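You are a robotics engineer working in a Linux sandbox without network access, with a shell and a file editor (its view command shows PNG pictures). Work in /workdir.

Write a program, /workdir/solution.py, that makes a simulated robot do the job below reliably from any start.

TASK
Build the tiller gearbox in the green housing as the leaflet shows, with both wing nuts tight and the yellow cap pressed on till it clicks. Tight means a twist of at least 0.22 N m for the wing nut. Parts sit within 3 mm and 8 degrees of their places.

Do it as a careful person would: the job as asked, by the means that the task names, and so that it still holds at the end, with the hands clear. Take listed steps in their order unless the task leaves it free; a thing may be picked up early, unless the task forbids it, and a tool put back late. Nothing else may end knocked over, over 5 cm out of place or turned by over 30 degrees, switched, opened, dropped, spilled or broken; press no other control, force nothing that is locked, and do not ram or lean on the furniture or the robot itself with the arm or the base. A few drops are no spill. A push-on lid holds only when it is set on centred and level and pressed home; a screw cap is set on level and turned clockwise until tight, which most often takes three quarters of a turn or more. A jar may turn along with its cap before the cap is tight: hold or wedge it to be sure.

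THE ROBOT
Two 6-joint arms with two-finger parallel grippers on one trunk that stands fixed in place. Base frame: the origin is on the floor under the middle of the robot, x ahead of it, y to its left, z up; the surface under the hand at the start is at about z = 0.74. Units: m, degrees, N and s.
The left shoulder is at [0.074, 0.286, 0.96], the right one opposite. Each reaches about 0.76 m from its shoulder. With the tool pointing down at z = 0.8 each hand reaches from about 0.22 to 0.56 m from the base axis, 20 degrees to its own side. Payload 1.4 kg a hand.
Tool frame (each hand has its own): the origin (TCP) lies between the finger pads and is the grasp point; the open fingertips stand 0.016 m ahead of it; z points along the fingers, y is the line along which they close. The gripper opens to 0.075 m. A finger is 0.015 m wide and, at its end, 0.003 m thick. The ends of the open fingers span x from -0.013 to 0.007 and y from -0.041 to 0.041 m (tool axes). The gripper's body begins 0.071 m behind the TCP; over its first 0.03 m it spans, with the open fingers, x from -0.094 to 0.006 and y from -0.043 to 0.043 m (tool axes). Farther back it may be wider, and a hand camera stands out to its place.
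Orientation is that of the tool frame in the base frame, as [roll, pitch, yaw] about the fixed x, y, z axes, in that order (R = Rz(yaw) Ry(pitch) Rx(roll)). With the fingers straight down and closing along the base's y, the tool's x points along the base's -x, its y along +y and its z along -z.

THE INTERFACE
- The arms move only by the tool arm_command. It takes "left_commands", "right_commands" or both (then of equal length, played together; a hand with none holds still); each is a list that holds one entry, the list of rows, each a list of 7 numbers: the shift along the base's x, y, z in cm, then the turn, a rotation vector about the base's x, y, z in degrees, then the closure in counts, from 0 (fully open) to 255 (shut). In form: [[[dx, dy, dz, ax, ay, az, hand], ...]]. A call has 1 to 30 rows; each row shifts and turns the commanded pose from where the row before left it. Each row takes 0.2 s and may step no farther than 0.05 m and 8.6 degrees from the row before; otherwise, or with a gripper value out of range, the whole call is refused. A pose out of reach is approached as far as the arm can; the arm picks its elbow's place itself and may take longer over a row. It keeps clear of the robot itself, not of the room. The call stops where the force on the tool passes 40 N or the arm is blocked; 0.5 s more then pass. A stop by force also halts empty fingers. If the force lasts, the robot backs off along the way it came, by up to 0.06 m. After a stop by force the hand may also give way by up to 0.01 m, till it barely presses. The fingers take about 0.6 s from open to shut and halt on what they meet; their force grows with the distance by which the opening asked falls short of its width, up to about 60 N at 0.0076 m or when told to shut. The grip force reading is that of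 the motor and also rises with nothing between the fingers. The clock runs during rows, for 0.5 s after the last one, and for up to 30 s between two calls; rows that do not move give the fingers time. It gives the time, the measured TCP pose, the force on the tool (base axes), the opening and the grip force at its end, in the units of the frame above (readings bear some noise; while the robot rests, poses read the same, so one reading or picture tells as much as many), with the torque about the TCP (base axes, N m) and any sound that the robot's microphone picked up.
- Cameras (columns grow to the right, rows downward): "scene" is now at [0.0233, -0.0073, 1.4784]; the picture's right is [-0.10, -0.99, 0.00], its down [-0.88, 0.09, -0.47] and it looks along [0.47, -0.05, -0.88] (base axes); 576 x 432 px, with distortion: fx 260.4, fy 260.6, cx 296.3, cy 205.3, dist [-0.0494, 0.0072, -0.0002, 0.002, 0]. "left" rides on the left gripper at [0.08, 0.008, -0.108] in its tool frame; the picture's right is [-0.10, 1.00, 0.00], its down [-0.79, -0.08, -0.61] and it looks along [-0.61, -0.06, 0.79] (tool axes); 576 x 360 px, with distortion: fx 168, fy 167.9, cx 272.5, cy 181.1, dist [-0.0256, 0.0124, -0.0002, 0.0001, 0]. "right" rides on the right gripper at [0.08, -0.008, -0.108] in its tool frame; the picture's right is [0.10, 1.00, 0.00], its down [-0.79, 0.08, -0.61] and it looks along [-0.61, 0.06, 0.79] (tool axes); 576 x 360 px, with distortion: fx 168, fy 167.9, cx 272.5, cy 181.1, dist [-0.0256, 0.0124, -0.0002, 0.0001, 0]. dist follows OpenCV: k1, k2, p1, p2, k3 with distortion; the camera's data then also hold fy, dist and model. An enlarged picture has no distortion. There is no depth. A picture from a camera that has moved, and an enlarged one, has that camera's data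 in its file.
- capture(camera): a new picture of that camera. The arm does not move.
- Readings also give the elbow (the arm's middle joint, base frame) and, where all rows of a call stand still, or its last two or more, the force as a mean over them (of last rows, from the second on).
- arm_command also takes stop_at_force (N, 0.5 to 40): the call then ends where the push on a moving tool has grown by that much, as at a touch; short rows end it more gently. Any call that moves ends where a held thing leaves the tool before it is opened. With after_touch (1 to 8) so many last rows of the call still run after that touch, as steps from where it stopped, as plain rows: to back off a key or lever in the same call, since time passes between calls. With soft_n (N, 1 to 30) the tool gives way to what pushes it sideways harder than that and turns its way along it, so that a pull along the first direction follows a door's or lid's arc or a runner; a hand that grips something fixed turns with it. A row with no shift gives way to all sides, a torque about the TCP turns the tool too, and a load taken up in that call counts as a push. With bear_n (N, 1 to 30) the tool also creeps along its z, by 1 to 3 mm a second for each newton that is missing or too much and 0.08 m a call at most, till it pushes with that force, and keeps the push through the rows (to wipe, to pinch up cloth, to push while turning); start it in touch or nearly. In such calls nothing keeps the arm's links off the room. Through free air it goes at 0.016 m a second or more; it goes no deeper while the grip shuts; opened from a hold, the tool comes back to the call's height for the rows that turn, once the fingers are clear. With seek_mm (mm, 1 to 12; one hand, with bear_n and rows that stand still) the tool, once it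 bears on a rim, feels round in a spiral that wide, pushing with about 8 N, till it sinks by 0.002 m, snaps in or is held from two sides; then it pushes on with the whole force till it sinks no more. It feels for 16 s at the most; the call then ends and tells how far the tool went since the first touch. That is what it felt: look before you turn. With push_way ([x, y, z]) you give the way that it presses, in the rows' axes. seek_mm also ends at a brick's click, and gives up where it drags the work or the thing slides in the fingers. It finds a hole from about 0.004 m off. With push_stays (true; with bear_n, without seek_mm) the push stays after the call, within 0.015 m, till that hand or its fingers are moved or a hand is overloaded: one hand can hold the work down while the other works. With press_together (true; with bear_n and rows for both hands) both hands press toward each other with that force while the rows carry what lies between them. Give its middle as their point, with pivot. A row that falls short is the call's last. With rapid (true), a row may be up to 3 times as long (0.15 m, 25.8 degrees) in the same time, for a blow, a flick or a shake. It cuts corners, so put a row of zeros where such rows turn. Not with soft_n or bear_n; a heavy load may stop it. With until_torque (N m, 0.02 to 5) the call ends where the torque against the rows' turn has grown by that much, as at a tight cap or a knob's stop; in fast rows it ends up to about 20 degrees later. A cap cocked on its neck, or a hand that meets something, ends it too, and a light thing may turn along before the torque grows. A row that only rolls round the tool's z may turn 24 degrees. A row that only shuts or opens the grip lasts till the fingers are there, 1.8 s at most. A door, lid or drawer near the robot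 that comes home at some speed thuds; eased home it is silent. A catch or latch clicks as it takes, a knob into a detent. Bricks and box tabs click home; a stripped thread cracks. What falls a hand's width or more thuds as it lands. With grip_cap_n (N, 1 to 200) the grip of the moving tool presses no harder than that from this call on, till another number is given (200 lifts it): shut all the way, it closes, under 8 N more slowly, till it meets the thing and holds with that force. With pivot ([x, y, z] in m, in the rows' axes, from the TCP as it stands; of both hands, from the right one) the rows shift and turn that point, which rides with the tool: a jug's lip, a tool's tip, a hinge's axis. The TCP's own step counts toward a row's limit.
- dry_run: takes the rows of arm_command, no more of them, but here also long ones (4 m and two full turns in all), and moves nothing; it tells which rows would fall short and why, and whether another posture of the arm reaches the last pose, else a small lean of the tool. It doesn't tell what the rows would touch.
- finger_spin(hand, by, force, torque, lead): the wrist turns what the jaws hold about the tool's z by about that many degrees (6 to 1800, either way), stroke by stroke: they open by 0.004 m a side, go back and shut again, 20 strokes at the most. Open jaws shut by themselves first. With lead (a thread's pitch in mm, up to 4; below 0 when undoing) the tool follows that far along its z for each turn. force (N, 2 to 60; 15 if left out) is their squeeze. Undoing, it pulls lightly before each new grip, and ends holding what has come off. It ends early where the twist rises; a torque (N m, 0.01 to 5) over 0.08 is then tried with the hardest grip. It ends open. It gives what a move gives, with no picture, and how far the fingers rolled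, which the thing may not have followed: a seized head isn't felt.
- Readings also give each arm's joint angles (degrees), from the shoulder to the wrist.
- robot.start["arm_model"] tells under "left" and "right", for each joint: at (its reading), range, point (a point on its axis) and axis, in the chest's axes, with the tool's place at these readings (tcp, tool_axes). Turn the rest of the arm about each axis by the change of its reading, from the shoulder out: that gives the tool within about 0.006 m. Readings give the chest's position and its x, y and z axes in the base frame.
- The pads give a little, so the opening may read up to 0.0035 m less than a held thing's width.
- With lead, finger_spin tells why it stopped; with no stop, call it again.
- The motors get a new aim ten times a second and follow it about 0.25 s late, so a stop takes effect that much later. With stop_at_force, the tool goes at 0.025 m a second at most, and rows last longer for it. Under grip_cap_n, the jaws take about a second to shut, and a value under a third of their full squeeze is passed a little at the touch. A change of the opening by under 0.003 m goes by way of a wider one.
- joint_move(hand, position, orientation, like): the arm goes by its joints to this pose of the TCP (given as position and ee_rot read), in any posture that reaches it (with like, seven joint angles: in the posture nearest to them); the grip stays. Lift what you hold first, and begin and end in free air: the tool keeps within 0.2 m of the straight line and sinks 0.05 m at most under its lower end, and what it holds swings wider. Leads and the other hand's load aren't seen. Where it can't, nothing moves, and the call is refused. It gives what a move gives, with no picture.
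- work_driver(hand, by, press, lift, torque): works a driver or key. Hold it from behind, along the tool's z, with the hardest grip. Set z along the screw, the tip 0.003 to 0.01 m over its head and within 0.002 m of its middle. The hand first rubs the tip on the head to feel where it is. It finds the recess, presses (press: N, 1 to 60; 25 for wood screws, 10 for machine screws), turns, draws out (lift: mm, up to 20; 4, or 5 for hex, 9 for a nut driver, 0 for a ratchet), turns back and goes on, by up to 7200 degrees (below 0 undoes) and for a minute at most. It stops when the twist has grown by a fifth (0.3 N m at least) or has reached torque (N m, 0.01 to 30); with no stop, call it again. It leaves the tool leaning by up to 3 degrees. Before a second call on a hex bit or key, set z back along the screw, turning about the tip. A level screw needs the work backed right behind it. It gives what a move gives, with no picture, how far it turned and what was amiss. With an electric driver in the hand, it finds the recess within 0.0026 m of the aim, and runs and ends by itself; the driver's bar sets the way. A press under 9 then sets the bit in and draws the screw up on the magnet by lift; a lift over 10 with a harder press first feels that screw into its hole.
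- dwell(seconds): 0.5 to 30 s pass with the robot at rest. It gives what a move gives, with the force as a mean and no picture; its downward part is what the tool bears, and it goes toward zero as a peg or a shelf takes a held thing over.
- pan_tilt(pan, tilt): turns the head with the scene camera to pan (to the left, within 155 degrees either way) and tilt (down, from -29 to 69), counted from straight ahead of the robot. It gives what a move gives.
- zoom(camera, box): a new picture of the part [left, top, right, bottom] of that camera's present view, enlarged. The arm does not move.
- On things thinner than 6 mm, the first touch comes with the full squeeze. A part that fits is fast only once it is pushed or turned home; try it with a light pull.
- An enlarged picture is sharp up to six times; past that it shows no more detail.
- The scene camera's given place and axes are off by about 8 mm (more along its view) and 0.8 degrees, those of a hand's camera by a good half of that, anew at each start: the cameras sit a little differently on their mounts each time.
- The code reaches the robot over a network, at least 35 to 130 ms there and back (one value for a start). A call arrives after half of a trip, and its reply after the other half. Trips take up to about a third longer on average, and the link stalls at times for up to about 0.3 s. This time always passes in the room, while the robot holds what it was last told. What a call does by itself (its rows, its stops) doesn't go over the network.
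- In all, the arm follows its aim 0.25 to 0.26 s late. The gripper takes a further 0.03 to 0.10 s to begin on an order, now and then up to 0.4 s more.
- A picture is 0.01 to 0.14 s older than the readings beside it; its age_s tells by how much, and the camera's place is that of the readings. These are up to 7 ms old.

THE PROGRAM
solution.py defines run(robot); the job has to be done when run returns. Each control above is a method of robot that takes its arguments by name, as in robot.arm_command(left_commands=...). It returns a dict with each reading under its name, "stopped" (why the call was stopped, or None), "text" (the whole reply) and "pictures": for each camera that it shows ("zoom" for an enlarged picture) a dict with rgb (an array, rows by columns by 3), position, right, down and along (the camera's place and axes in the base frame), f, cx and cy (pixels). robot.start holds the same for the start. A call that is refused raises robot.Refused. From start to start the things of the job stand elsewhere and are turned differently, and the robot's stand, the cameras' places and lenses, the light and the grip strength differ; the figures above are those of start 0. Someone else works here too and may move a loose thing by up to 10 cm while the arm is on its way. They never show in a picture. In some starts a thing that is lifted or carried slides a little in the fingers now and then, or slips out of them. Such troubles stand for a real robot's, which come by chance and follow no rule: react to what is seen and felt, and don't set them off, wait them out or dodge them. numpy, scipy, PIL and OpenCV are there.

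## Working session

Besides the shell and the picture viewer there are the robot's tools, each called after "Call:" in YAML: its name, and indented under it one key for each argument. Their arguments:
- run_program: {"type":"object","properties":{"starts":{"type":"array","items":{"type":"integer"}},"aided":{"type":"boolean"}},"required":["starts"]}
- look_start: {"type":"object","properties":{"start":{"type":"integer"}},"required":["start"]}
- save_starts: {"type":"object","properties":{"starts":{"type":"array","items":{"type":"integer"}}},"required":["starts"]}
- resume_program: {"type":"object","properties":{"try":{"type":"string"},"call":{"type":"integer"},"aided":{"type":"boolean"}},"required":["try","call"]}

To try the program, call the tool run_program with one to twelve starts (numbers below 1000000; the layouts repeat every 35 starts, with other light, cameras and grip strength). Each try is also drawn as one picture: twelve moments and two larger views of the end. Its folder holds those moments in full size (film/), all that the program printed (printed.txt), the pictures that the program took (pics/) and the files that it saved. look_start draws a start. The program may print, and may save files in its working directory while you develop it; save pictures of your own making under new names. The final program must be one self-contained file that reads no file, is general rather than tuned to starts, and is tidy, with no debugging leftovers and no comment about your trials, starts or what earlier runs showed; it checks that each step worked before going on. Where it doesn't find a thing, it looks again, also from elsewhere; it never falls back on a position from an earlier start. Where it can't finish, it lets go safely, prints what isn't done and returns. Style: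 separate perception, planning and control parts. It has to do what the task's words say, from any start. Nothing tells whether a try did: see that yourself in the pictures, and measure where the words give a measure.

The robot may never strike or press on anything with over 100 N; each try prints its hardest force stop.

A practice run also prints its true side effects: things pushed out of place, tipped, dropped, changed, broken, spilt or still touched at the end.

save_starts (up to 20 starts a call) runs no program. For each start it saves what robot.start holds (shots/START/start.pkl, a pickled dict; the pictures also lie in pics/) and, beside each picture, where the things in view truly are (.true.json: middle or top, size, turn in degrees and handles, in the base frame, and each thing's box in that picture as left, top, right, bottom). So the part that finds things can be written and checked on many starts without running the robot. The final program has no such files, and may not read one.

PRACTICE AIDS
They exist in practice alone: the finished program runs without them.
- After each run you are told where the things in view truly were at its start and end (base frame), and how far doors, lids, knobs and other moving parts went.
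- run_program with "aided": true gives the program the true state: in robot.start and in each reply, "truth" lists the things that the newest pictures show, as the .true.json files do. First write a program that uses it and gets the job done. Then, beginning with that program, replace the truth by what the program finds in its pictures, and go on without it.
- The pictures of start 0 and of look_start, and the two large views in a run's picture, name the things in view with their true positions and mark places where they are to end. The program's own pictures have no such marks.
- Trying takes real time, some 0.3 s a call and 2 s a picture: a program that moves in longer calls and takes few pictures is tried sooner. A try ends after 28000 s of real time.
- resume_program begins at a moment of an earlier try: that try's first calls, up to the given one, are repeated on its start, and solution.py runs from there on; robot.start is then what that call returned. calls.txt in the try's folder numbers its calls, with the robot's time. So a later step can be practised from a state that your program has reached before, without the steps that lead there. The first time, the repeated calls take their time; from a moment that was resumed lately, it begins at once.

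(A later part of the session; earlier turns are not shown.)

```bash
cd /workdir; for s in 0 7 13; do sed 's/  */ /g' runs/006_start$s/out.txt | head -41; done
```

```text
housing 0.8219044661981479 [ 0.424 -0.064 0.732]
first 0.83 read-target [-1.895 0.046 2.1 ] true-read [-0.592 1.143 -8.29 ] [ 2.824 -0.259 -1.436] [-2.9, -1.6, -0.7] None
dwell 0.83 read-target [-0.595 1.146 1.8 ] true-read [-0.323 0.693 -8.609] [ 2.752 -0.235 -1.483] [-1.0, -0.6, 0.1] None
from(-40, 0, 0) 0.83 read-target [-1.895 1.546 2.1 ] true-read [-0.971 1.764 -8.33 ] [ 2.747 -0.341 -1.337] [-3.2, -2.2, -1.3] None
 dwell 0.82 read-target [-1.395 1.246 2.4 ] true-read [-1.09 1.914 -8.554] [ 2.724 -0.299 -1.319] [-1.5, 0.4, 0.9] None
from(0, 40, 0) 0.83 read-target [-2.195 1.646 -2.3 ] true-read [-0.351 0.908 -9.286] [ 2.561 -0.233 -1.545] [4.3, 2.5, -0.6] None
 dwell 0.83 read-target [-1.895 0.446 -2.8 ] true-read [-0.778 1.573 -8.805] [ 2.645 -0.289 -1.428] [1.5, 0.9, 0.0] None
from(0, -40, 0) 0.83 read-target [-0.595 1.046 3.3 ] true-read [-1.111 1.747 -8.248] [ 2.821 -0.276 -1.307] [-3.7, -2.4, 0.0] None
 dwell 0.83 read-target [-0.595 1.346 3.6 ] true-read [-1.038 1.602 -8.429] [ 2.76 -0.262 -1.352] [-1.1, -1.0, -0.9] None
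from(0, 0, 40) 0.83 read-target [-0.795 2.246 4.7 ] true-read [-0.661 1.128 -8.415] [ 2.746 -0.241 -1.416] [1.2, 0.6, 1.6] None
 dwell 0.83 read-target [-0.795 2.146 4.6 ] true-read [-0.598 1.121 -8.396] [ 2.773 -0.251 -1.416] [-0.1, -0.1, 1.6] None
from(0, 0, -20) 0.83 read-target [-2.695 0.146 -4.6 ] true-read [-0.892 1.626 -9.193] [ 2.715 -0.211 -1.394] [0.2, 0.8, -1.9] None
 dwell 0.83 read-target [-2.695 0.246 -4.8 ] true-read [-0.911 1.663 -8.99 ] [ 2.706 -0.212 -1.404] [-0.7, -0.7, 0.0] None
 servo [ 2.31 -0.058 5.947]
 servo [0.61 0.042 2.747]
 servo [-0.09 0.042 1.347]
 servo [0.21 0.242 0.947]
 servo [0.21 0.242 0.847]
servo 0.83 read-target [0.21 0.242 0.847] true-read [-0.393 1.069 -8.559] [ 2.763 -0.211 -1.483] [-0.2, -0.1, 0.0] None
 servo [-1.185 1.851 -1.887]
 servo [-0.585 0.851 -1.387]
 servo [ 0.115 -0.649 -1.787]
 servo [ 0.215 -0.249 -0.387]
 servo [-0.785 0.951 -0.387]
servo 0.82 read-target [-0.785 0.951 -0.387] true-read [-0.67 1.419 -8.721] [ 2.726 -0.203 -1.404] [-2.0, -1.0, -0.7] None
 servo [ 0.583 -1.128 -1.397]
 servo [-0.417 -1.728 -0.997]
 servo [ 0.883 -0.728 1.803]
 servo [0.583 0.372 2.303]
 servo [-0.017 -0.328 0.803]
servo 0.82 read-target [-0.017 -0.328 0.803] true-read [-0.523 1.347 -8.619] [ 2.69 -0.171 -1.457] [3.2, 0.1, 1.9] None
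above 0.71 read-target [-0.102 -0.516 -2.726] true-read [-0.484 1.316 -8.978] [ 2.715 -0.265 -1.561] [1.2, 0.6, -1.3] None
touch 0.67 read-target [ -0.102 0.784 -17.626] true-read [-0.479 1.721 -8.913] [ 2.72 -0.227 -1.519] [0.9, 0.4, 0.5] stopped in row 12 (right hand): the force on the tool changed by as much as was asked; the commanded pose now lies on the row's line, as far along as the tool got
stopped in row 12 (right hand): the force on the tool changed by as much as was asked; the commanded pose now lies on the row's line, as far along as the tool got
press 0.67 read-target [ -0.102 1.284 -18.726] true-read [-0.667 1.654 -8.52 ] [ 2.752 -0.232 -1.492] [0.2, 0.2, 0.7] None
press 0.67 read-target [ -0.402 1.784 -19.426] true-read [-0.221 1.274 -8.158] [ 2.777 -0.277 -1.547] [-2.0, -1.7, 4.1] None
press 0.67 read-target [ 0.298 1.284 -19.626] true-read [-0.763 1.851 -8.211] [ 2.771 -0.254 -1.46 ] [-0.3, -1.0, 5.4] None
press 0.67 read-target [ -0.002 1.584 -20.126] true-read [-1.095 2.277 -7.911] [ 2.775 -0.297 -1.405] [-1.6, 0.4, 8.9] None
up 0.72 read-target [-1.202 -0.016 3.274] true-read [-0.761 1.676 -9.126] [ 2.733 -0.269 -1.476] [1.0, 0.5, -0.2] None
right 0.075
right 0.0401
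housing 0.8221252681501583 [ 0.375 -0.022 0.734]
first 0.81 read-target [4.523 0.237 1.2 ] true-read [ 2.153 -2.897 -8.897] [ 1.555 -0.231 0.594] [-2.3, -3.4, -1.2] None
dwell 0.81 read-target [4.623 0.437 1.4 ] true-read [ 2.151 -2.984 -8.916] [ 1.545 -0.216 0.597] [-1.4, -1.2, -0.3] None
from(-40, 0, 0) 0.82 read-target [3.023 0.737 1.8 ] true-read [ 1.306 -2.174 -8.777] [ 1.504 -0.318 0.71 ] [-3.1, -2.9, -0.6] None
 dwell 0.82 read-target [3.023 1.037 2.1 ] true-read [ 1.305 -2.248 -8.912] [ 1.494 -0.3 0.728] [-0.4, -0.4, -0.7] None
from(0, 40, 0) 0.81 read-target [ 4.423 1.137 -3.1 ] true-read [ 1.286 -2.105 -9.77 ] [ 1.412 -0.215 0.726] [2.8, 3.0, 0.0] None
 dwell 0.81 read-target [ 4.423 0.437 -3. ] true-read [ 1.623 -2.372 -9.375] [ 1.459 -0.261 0.688] [-0.3, 0.0, 0.0] None
from(0, -40, 0) 0.82 read-target [4.923 1.237 2.3 ] true-read [ 1.508 -2.322 -8.575] [ 1.574 -0.234 0.735] [-2.9, -2.1, 0.1] None
 dwell 0.82 read-target [4.923 1.537 2.5 ] true-read [ 1.539 -2.394 -8.664] [ 1.566 -0.243 0.723] [-0.4, -0.8, -0.2] None
from(0, 0, 40) 0.81 read-target [6.023 2.037 2.8 ] true-read [ 2.1 -2.975 -8.782] [ 1.543 -0.211 0.649] [-0.2, -1.0, 0.9] None
 dwell 0.82 read-target [5.623 2.037 2.8 ] true-read [ 1.85 -2.552 -8.837] [ 1.529 -0.229 0.71 ] [-0.6, -0.1, -0.3] None
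from(0, 0, -20) 0.81 read-target [ 4.023 0.437 -6.2 ] true-read [ 1.982 -2.869 -9.603] [ 1.473 -0.145 0.619] [-0.2, 0.0, -1.3] None
 dwell 0.81 read-target [ 3.923 0.837 -5.8 ] true-read [ 1.52 -2.432 -9.094] [ 1.524 -0.198 0.698] [0.7, 0.4, 0.0] None
 servo [ 1.628 -0.966 1.247]
 servo [0.328 0.334 2.047]
 servo [-0.372 -0.466 1.347]
 servo [-0.572 -0.066 1.347]
 servo [-0.372 0.234 1.047]
servo 0.82 read-target [-0.372 0.234 1.047] true-read [ 1.838 -2.984 -8.874] [ 1.553 -0.199 0.614] [1.1, 2.1, 0.8] None
 servo [-0.467 1.543 -1.087]
 servo [ 0.433 0.543 -1.087]
 servo [ 0.333 0.443 -0.687]
 servo [ 0.233 0.343 -0.687]
 servo [0.533 0.143 1.313]
servo 0.81 read-target [0.533 0.143 1.313] true-read [ 0.819 -1.768 -8.761] [ 1.512 -0.264 0.775] [-0.8, 0.5, 0.8] None
 servo [ 0.301 -1.336 0.603]
 servo [-0.699 0.164 0.103]
 servo [-0.399 -0.236 0.203]
 servo [-0.399 -0.636 0.303]
 servo [-0.399 -0.636 0.403]
servo 0.81 read-target [-0.399 -0.636 0.403] true-read [ 1.829 -2.55 -9.137] [ 1.518 -0.229 0.664] [-1.2, -0.2, -0.1] None
above 0.71 read-target [-0.183 -0.099 1.457] true-read [ 1.949 -3.649 -9.678] [ 1.544 -0.379 0.525] [0.9, 0.5, 0.4] None
touch 0.71 read-target [-0.183 0.301 1.457] true-read [ 2.092 -3.678 -9.733] [ 1.545 -0.38 0.51 ] [0.7, -0.1, 0.3] stopped in row 2 (right hand): the force on the tool changed by as much as was asked; the commanded pose now lies on the row's line, as far along as the tool got
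stopped in row 2 (right hand): the force on the tool changed by as much as was asked; the commanded pose now lies on the row's line, as far along as the tool got
press 0.71 read-target [0.717 0.601 0.757] true-read [ 1.785 -3.536 -9.765] [ 1.531 -0.395 0.571] [0.5, -0.1, 0.8] None
press 0.7 read-target [ 1.017 0.601 -2.943] true-read [ 1.634 -3.24 -9.514] [ 1.566 -0.396 0.584] [-0.3, 0.1, 1.4] None
press 0.69 read-target [ 1.517 1.401 -7.943] true-read [ 1.681 -3.118 -9.723] [ 1.547 -0.352 0.586] [-0.4, -0.1, 1.0] None
press 0.68 read-target [ 1.417 1.001 -11.743] true-read [ 1.82 -3.229 -9.477] [ 1.556 -0.392 0.612] [-0.1, -0.1, 0.2] None
up 0.75 read-target [-0.283 -0.999 21.757] true-read [ 1.495 -3.146 -10.316] [ 1.47 -0.349 0.533] [1.8, 2.1, -1.0] None
right 0.0752
right 0.0399
housing 0.7938661233273695 [0.512 0.09 0.74 ]
first 0.75 read-target [-54.157 -96.576 18.4 ] true-read [ 4.176 23.108 11.199] [ 1.754 -5.053 1.609] [0.2, 1.1, -0.1] None
dwell 0.19 read-target [-53.857 -96.276 18.4 ] true-read [-5.066 16.156 1.975] [ 0.375 -5.208 2.165] [2.1, -0.3, 0.6] None
from(-40, 0, 0) 0.73 read-target [-50.157 -92.976 25.1 ] true-read [-4.595 19.675 -2.897] [-0.282 -2.361 1.866] [-1.9, -0.4, 0.6] None
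 dwell 0.73 read-target [-49.557 -92.476 25.8 ] true-read [-4.551 19.575 -2.955] [-0.285 -2.342 1.865] [-1.0, -0.8, 1.3] None
from(0, 40, 0) 0.66 read-target [ -48.257 -133.776 19.1 ] true-read [-7.023 16.023 -5.338] [-0.404 -2.388 1.874] [5.1, 3.1, 1.4] None
 dwell 0.66 read-target [ -50.157 -134.576 16.9 ] true-read [-6.8 15.906 -5.02 ] [-0.357 -2.418 1.873] [-1.4, -0.6, -1.1] None
from(0, -40, 0) 0.71 read-target [ -51.057 -133.876 27.7 ] true-read [-6.285 15.146 -4.215] [-0.212 -2.415 1.771] [-5.7, -2.8, -2.1] None
 dwell 0.71 read-target [ -50.857 -133.876 28.1 ] true-read [-6.239 15.045 -4.39 ] [-0.259 -2.392 1.75 ] [-1.4, -0.9, 0.0] None
from(0, 0, 40) 0.64 read-target [ -55.057 -135.076 17.4 ] true-read [-6.581 14.432 -5.056] [-0.3 -2.308 1.733] [2.5, 1.5, -0.6] None
 dwell 0.64 read-target [ -57.157 -136.576 14.7 ] true-read [-6.391 14.457 -5.057] [-0.29 -2.317 1.729] [-2.9, -2.4, -2.3] None
from(0, 0, -20) 0.68 read-target [ -51.357 -132.976 22.9 ] true-read [-6.068 14.629 -4.378] [-0.236 -2.414 1.693] [-3.8, -1.8, -1.5] None
 dwell 0.68 read-target [ -51.157 -132.976 23.3 ] true-read [-6.135 14.671 -4.515] [-0.247 -2.387 1.708] [-0.6, 0.0, -0.7] None
```

```bash
cd /workdir; ls; wc -l src/*.py dev/*.py
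```

```text
dev
pics
runs
shots
solution.py
src
start0
tools
view
   98 src/a_geometry.py
  145 src/b_solids.py
   89 src/c_parts.py
  206 src/d_vision.py
   33 src/f_kinematics.py
   28 dev/devlog.py
   29 dev/fit_housing.py
   42 dev/fit_parts.py
   43 dev/fit_parts2.py
   57 dev/modelfit.py
  121 dev/old_b_solids.py
   24 dev/simple.py
   10 dev/t1.py
   12 dev/t2.py
   34 dev/vis.py
  971 total
```

```bash
cd /workdir; cat src/a_geometry.py src/b_solids.py src/c_parts.py
```

```text
"""Assemble the tiller gearbox with a two-armed robot.

The program has five parts: geometry, the shapes of the things, perception, planning and control.
Lengths are in metres and poses are 4 x 4 matrices, unless a name says otherwise.
"""
import itertools

import cv2
import numpy as np
from scipy import ndimage
from scipy.optimize import least_squares
from scipy.spatial.transform import Rotation

# ======================================================================================
# Geometry
# ======================================================================================

MM = 0.001
TABLE_Z = 0.74
UP = np.array([0.0, 0.0, 1.0])


def unit(v):
    return np.asarray(v, float) / max(np.linalg.norm(v), 1e-12)


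def pose(position=(0, 0, 0), rotation=None):
    T = np.eye(4)
    T[:3, 3] = position
    if rotation is not None:
        T[:3, :3] = rotation
    return T


def rot(vector):
    """Rotation matrix of a rotation vector in radians."""
    return cv2.Rodrigues(np.asarray(vector, float))[0]


def turn(axis, degrees):
    return rot(unit(axis) * np.radians(degrees))


def rotvec(R):
    return Rotation.from_matrix(R).as_rotvec()


def inv(T):
    return pose(-T[:3, :3].T @ T[:3, 3], T[:3, :3].T)


def apply(T, points):
    return np.asarray(points, float) @ T[:3, :3].T + T[:3, 3]


def shifted(T, shift):
    return pose(T[:3, 3] + shift, T[:3, :3])


def turned_about(T, point, R):
    """The pose T after the rotation R about a point."""
    return pose(point + R @ (T[:3, 3] - point), R @ T[:3, :3])


def swing(a, b):
    """The smallest rotation that takes direction a to direction b."""
    a, b = unit(a), unit(b)
    axis = np.cross(a, b)
    if np.linalg.norm(axis) < 1e-9:
        axis = np.cross(a, [1.0, 0, 0] if abs(a[0]) < 0.9 else [0, 1.0, 0])
    return rot(unit(axis) * np.arccos(np.clip(a @ b, -1, 1)))


def angle_between(a, b):
    return np.degrees(np.arccos(np.clip(unit(a) @ unit(b), -1, 1)))


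def heading(v):
    return np.degrees(np.arctan2(v[1], v[0]))


def wrap(degrees, period=360.0):
    return (degrees + period / 2) % period - period / 2


def gap(A, B):
    """Distance and angle (degrees) between two poses."""
    return np.linalg.norm(A[:3, 3] - B[:3, 3]), np.degrees(np.linalg.norm(rotvec(A[:3, :3] @ B[:3, :3].T)))


def blend(A, B, share):
    R = rot(share * rotvec(B[:3, :3] @ A[:3, :3].T)) @ A[:3, :3]
    return pose(A[:3, 3] + share * (B[:3, 3] - A[:3, 3]), R)


def tool_rotation(yaw, pitch=0.0, side=0.0):
    """Fingers down with the camera behind the heading yaw; pitch swings the fingertips away from the camera."""
    return turn(UP, yaw) @ turn([0, 1, 0], -pitch) @ turn([1, 0, 0], side) @ np.diag([-1.0, 1.0, -1.0])


# ======================================================================================
# Shapes of the things
# ======================================================================================

class Solid:
    """An upright prism: all points from `bore` to `r` away from a centred rectangle. Given in mm.

    `edges` names the edges that show in pictures: t and b the outer rims at top and bottom, i and j the
    inner ones, s the outline of the side; T and B are rims that show only as part of the outline.
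    """

    def __init__(self, r, z0, z1, at=(0, 0), half=(0, 0), bore=0.0, edges="tbis"):
        self.r, self.z0, self.z1, self.bore = r * MM, z0 * MM, z1 * MM, bore * MM
        self.at, self.half = np.array(at) * MM, np.array(half) * MM
        self.edges = edges if bore else edges.replace("i", "")

    def radial(self, xy):
        d = np.maximum(np.abs(xy - self.at) - self.half, 0)
        return np.hypot(d[..., 0], d[..., 1])

    def distance(self, points):
        """Distance of points from the solid; not above zero inside."""
        radial = self.radial(points[..., :2])
        across = np.maximum(radial - self.r, self.bore - radial) if self.bore else radial - self.r
        along = np.maximum(points[..., 2] - self.z1, self.z0 - points[..., 2])
        return np.where((across > 0) & (along > 0), np.hypot(across, along), np.maximum(across, along))

    def hides(self, points, eye, skin=0.15 * MM):
        """Whether the solid lies between the eye and each point."""
        ray = eye - points
        rise = np.where(np.abs(ray[:, 2]) < 1e-9, 1e-9, ray[:, 2])
        a, b = (self.z0 + skin - points[:, 2]) / rise, (self.z1 - skin - points[:, 2]) / rise
        first, last = np.maximum(np.minimum(a, b), 0), np.minimum(np.maximum(a, b), 1)
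        flat = ray[:, :2]
        nearest = ((self.at - points[:, :2]) * flat).sum(1) / np.maximum((flat * flat).sum(1), 1e-12)
        steps = np.linspace(0, 1, 8 if self.half.any() else 2)
        t = np.c_[first[:, None] + (last - first)[:, None] * steps, np.clip(nearest, first, last)]
        radial = self.radial(points[:, None, :2] + t[..., None] * flat[:, None])
        through = radial.min(1) < self.r - skin
        if self.bore:
            through &= radial.max(1) > self.bore + skin
        return (first < last) & through

    def rim(self, radius, z, step):
        """Points and tangents all round at one radius and height."""
        hx, hy = self.half
        n_arc = 0 if radius < 0.6 * MM else max(3, int(radius * np.pi / 2 / step))
        n_x, n_y = int(2 * hx / step), int(2 * hy / step)
        points, tangents = [], []
        for k, (sx, sy) in enumerate(((1, 1), (-1, 1), (-1, -1), (1, -1))):
            a = (k + (np.arange(n_arc) + 0.5) / max(n_arc, 1)) * np.pi / 2
            points.append(np.c_[sx * hx + radius * np.cos(a), sy * hy + radius * np.sin(a)])
            tangents.append(np.c_[-np.sin(a), np.cos(a)])
            n = n_x if k % 2 == 0 else n_y
            s = (np.arange(n) + 0.5) / max(n, 1) * 2 - 1
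            if k % 2 == 0:
                points.append(np.c_[s * hx, np.full(n, sy * (hy + radius))])
            else:
                points.append(np.c_[np.full(n, sx * (hx + radius)), s * hy])
            tangents.append(np.tile([-sy, 0] if k % 2 == 0 else [0, sx], (n, 1)))
        points, tangents = np.vstack(points) + self.at, np.vstack(tangents)
        return np.c_[points, np.full(len(points), z)], np.c_[tangents, np.zeros(len(points))]

    def outline(self, eye, step):
        """Points on the two lines where the side of a round solid turns away from the eye."""
        to_eye = eye[:2] - self.at
        distance = np.linalg.norm(to_eye)
        if distance < 1.2 * self.r or self.half.any():
            return np.zeros((0, 3))
        a = np.arctan2(to_eye[1], to_eye[0]) + np.array([1, -1]) * np.arccos(self.r / distance)
        n = max(1, int((self.z1 - self.z0) / step))
        z = self.z0 + (np.arange(n) + 0.5) / n * (self.z1 - self.z0)
        xy = self.at + self.r * np.c_[np.cos(a), np.sin(a)]
        return np.c_[np.repeat(xy, n, 0), np.tile(z, 2)]


def plate_edges(outline, frame, thickness, across=()):
    """Edges of a flat plate in mm, each as start, end and the normals of the two faces that meet there.

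    The outline runs anticlockwise in the frame's xy plane; `across` lists corners whose cross edge shows.
    """
    corners = np.c_[outline, np.zeros(len(outline))]
    sides = np.diff(corners, axis=0)
    normals = np.cross(sides, UP) / np.linalg.norm(sides, axis=1, keepdims=True)
    edges = []
    for a, b, normal in zip(corners, corners[1:], normals):
        edges += [(a, b, normal, -UP), (a + UP * thickness, b + UP * thickness, normal, UP)]
    edges += [(corners[k], corners[k] + UP * thickness, normals[k - 1], normals[k]) for k in across]
    return [(apply(frame, a), apply(frame, b), frame[:3, :3] @ m, frame[:3, :3] @ n) for a, b, m, n in edges]


class Shape:
    """A rigid thing made of solids, with the edges that a camera sees of it."""

    def __init__(self, solids, step=1.5, lines=()):
        self.solids, self.step = solids, step * MM
        rows = [np.zeros((0, 13))]
        for s in solids:
            for key in s.edges.replace("s", ""):
                at_top = key in "tTi"
                p, t = s.rim(s.bore if key in "ij" else s.r, s.z1 if at_top else s.z0, self.step)
                face = np.tile(UP if at_top else -UP, (len(p), 1))
                free = np.ones(len(p), bool)
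                for other in solids:
                    if other is not s:
                        free &= other.distance(p - face * 0.3 * MM) > -0.1 * MM
                side = np.cross(t, UP) * (-1 if key in "ij" else 1)
                rows.append(np.c_[p, t, side, face, np.full(len(p), key.isupper())][free])
        for a, b, first, second in lines:
            n = max(1, int(np.linalg.norm(b - a) / step))
            p = (a + (np.arange(n)[:, None] + 0.5) / n * (b - a)) * MM
            rows.append(np.c_[p, np.tile(np.r_[unit(b - a), first, second, 0], (n, 1))])
        rows = np.vstack(rows)
        self.points, self.tangents, self.faces = rows[:, :3], rows[:, 3:6], rows[:, 6:12].reshape(-1, 2, 3)
        self.outline_only = rows[:, 12] > 0
        self.bottom, self.top = min(s.z0 for s in solids), max(s.z1 for s in solids)
        self.middle = np.array([0, 0, (self.bottom + self.top) / 2])
        self.radius = max(np.linalg.norm(np.abs(s.at) + s.half) + s.r for s in solids)
        self.reach = np.hypot(self.radius, (self.top - self.bottom) / 2)

    def distance(self, points):
        return np.min([s.distance(points) for s in self.solids], axis=0)

    def hides(self, points, eye, skin=0.15 * MM):
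        hidden = np.zeros(len(points), bool)
        for s in self.solids:
            hidden[~hidden] = s.hides(points[~hidden], eye, skin)
        return hidden

    def edges(self, eye):
        """Points and tangents of the edges seen from an eye, all in the shape's own frame."""
        facing = (np.einsum("nij,nj->ni", self.faces, eye - self.points) > 0).sum(1)
        shown = (facing == 1) | ((facing == 2) & ~self.outline_only)
        sides = np.vstack([np.zeros((0, 3))] + [s.outline(eye, self.step) for s in self.solids if "s" in s.edges])
        points = np.vstack([self.points[shown], sides])
        tangents = np.vstack([self.tangents[shown], np.tile(UP, (len(sides), 1))])
        seen = ~self.hides(points, eye)
        return points[seen], tangents[seen]

    def skin(self, step=4 * MM):
        """Points spread over the outer surface."""
        return np.vstack([s.rim(s.r, z, step)[0] for s in self.solids
                          for z in np.linspace(s.z0, s.z1, 2 + int((s.z1 - s.z0) / step))])


# The housing's frame lies on the table under its middle, with x from the input shaft to the output shaft.
PLATE_Z, BOSS_Z, RIM_Z, STUD_Z = 8.0, 28.0, 44.3, 78.1
SHAFT_X = (-50.05, -8.05, 37.95)
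STUD_X, DOWEL_Y = 96.0, 55.0
RIM_HALF, RIM_R, RIM_BORE = (47.8, 9.8), 39.1, 30.2
GASKET_THICKNESS = 1.5
BOARD_Z = 9.0


def lugs(z0, z1, stud_bore, dowel_bore, edges):
    solids = []
    for s in (1, -1):
        solids += [Solid(9.8, z0, z1, (s * STUD_X, 0), bore=stud_bore, edges=edges),
                   Solid(9.8, z0, z1, (0, s * DOWEL_Y), bore=dowel_bore, edges=edges),
                   Solid(0.2, z0, z1, (s * 88, 0), (3, 9.6), edges=""),
                   Solid(0.2, z0, z1, (0, s * 47.5), (9.6, 1.8), edges="")]
    return solids


def housing_shape():
    solids = [Solid(RIM_R, 34.4, RIM_Z, half=RIM_HALF, bore=RIM_BORE, edges="tbij"),
              Solid(RIM_R - 3, PLATE_Z, 34.4, half=RIM_HALF, bore=RIM_BORE, edges=""),
              Solid(0.5, 0, PLATE_Z, half=(121.2, 69.0), edges="t")]
    solids += [Solid(13.3, 13, BOSS_Z, (x, 0), bore=9.45, edges="ti") for x in SHAFT_X]
    for s in (1, -1):
        solids += [Solid(3.95, RIM_Z, STUD_Z - 1.5, (s * STUD_X, 0), edges="s"),
                   Solid(2.9, RIM_Z, STUD_Z, (s * STUD_X, 0), edges="t"),
                   Solid(8.9, PLATE_Z, 34.4, (s * STUD_X, 0), edges=""),
                   Solid(8.9, PLATE_Z, 34.4, (0, s * DOWEL_Y), edges="")]
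    return Shape(solids + lugs(34.4, RIM_Z, 0, 5.25, "tbi"), 2.5)


def gasket_shape():
    band = Solid(RIM_R, 0, GASKET_THICKNESS, half=RIM_HALF, bore=RIM_BORE, edges="ti")
    return Shape([band] + lugs(0, GASKET_THICKNESS, 4.5, 5.4, "ti"), 2.0)


def cover_shape():
    solids = [Solid(RIM_R, 0, 5.4, half=RIM_HALF, edges="tb"),
              Solid(34.4, 5.4, 23.1, half=(47.4, 9.35), edges="t"),
              Solid(13.8, 23.1, 43, (SHAFT_X[1], 0), bore=6.55)]
    solids += [Solid(11.4, 23.1, 28.2, (x, 0), bore=6.45, edges="tbi") for x in SHAFT_X[::2]]
    for s in (1, -1):
        solids += [Solid(9.35, 0, 23.2, (s * STUD_X, 0), bore=4.5),
                   Solid(9.8, 0, 5.4, (0, s * DOWEL_Y), bore=5.4, edges="tbi")]
    return Shape(solids, 2.0)


def teeth(count, z0, z1):
    """The edges of a gear's teeth; the first tooth points along x."""
    root, tip = count - 2.8, count + 1.6
    outline = [(turn(UP, 360 * k / count) @ [x, y, 0])[:2] for k in range(count)
               for x, y in ((root, -1.8), (tip, -0.45), (tip, 0.45), (root, 1.8))]
    return plate_edges(outline + outline[:1], pose((0, 0, z0)), z1 - z0, range(1, 4 * count, 4))


def gear_shape(height, wheels, hub=()):
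    """A shaft with wheels given as teeth, bottom and top; only the first wheel's teeth are drawn."""
    solids = [Solid(5.95, 3.5, height - 3.5, edges="sT"), Solid(3.9, 0, height, edges="tb"),
              Solid(5.95, wheels[-1][2], wheels[-1][2] + 1, edges="b")]
    solids += [Solid(count + 0.6, z0, z1, edges="") for count, z0, z1 in wheels]
    return Shape(solids + list(hub), 1.5, teeth(*wheels[0]))


def nut_shape():
    wing = [(8, 3.2), (12.1, 4.3), (18.6, 12.7), (17.5, 19), (12, 19), (6.8, 10.9)]
    lines = []
    for angle in (0, 180):
        lines += plate_edges(wing, pose(rotation=turn(UP, angle)) @ pose((0, 1.75, 0), turn([1, 0, 0], 90)), 3.5, (3, 4))
    wings = [Solid(0.1, z0, z1, (s * x, 0), (half, 1.6), edges="") for s in (1, -1)
             for x, half, z0, z1 in ((10, 2.5, 5, 13), (14.8, 2.6, 11.5, 18.9))]
    return Shape([Solid(8, 0, 10.9, bore=4.3)] + wings, 0.8, lines)


HOUSING = housing_shape()
SHAPES = {
    "bush": Shape([Solid(12.8, 14.5, 21.5, bore=7.5, edges="tbis"), Solid(8.85, 1.2, 14.5, bore=6.3, edges="bs"),
                   Solid(8.0, 0, 1.2, bore=6.3, edges="j")], 1.0),
    "pinion": gear_shape(81, [(12, 20, 30.2)]),
    "double gear": gear_shape(65, [(30, 20, 30), (14, 30, 44)]),
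    "output gear": gear_shape(89, [(32, 34, 44)], [Solid(10, 20, 34, edges="bs")]),
    "dowel": Shape([Solid(5, 2, 22, edges="sTB"), Solid(3.6, 0, 24, edges="tb")], 0.7),
    "gasket": gasket_shape(),
    "cover": cover_shape(),
    "nut": nut_shape(),
    "cap": Shape([Solid(17, 0, 11, edges="tbs")], 1.0),
}
```

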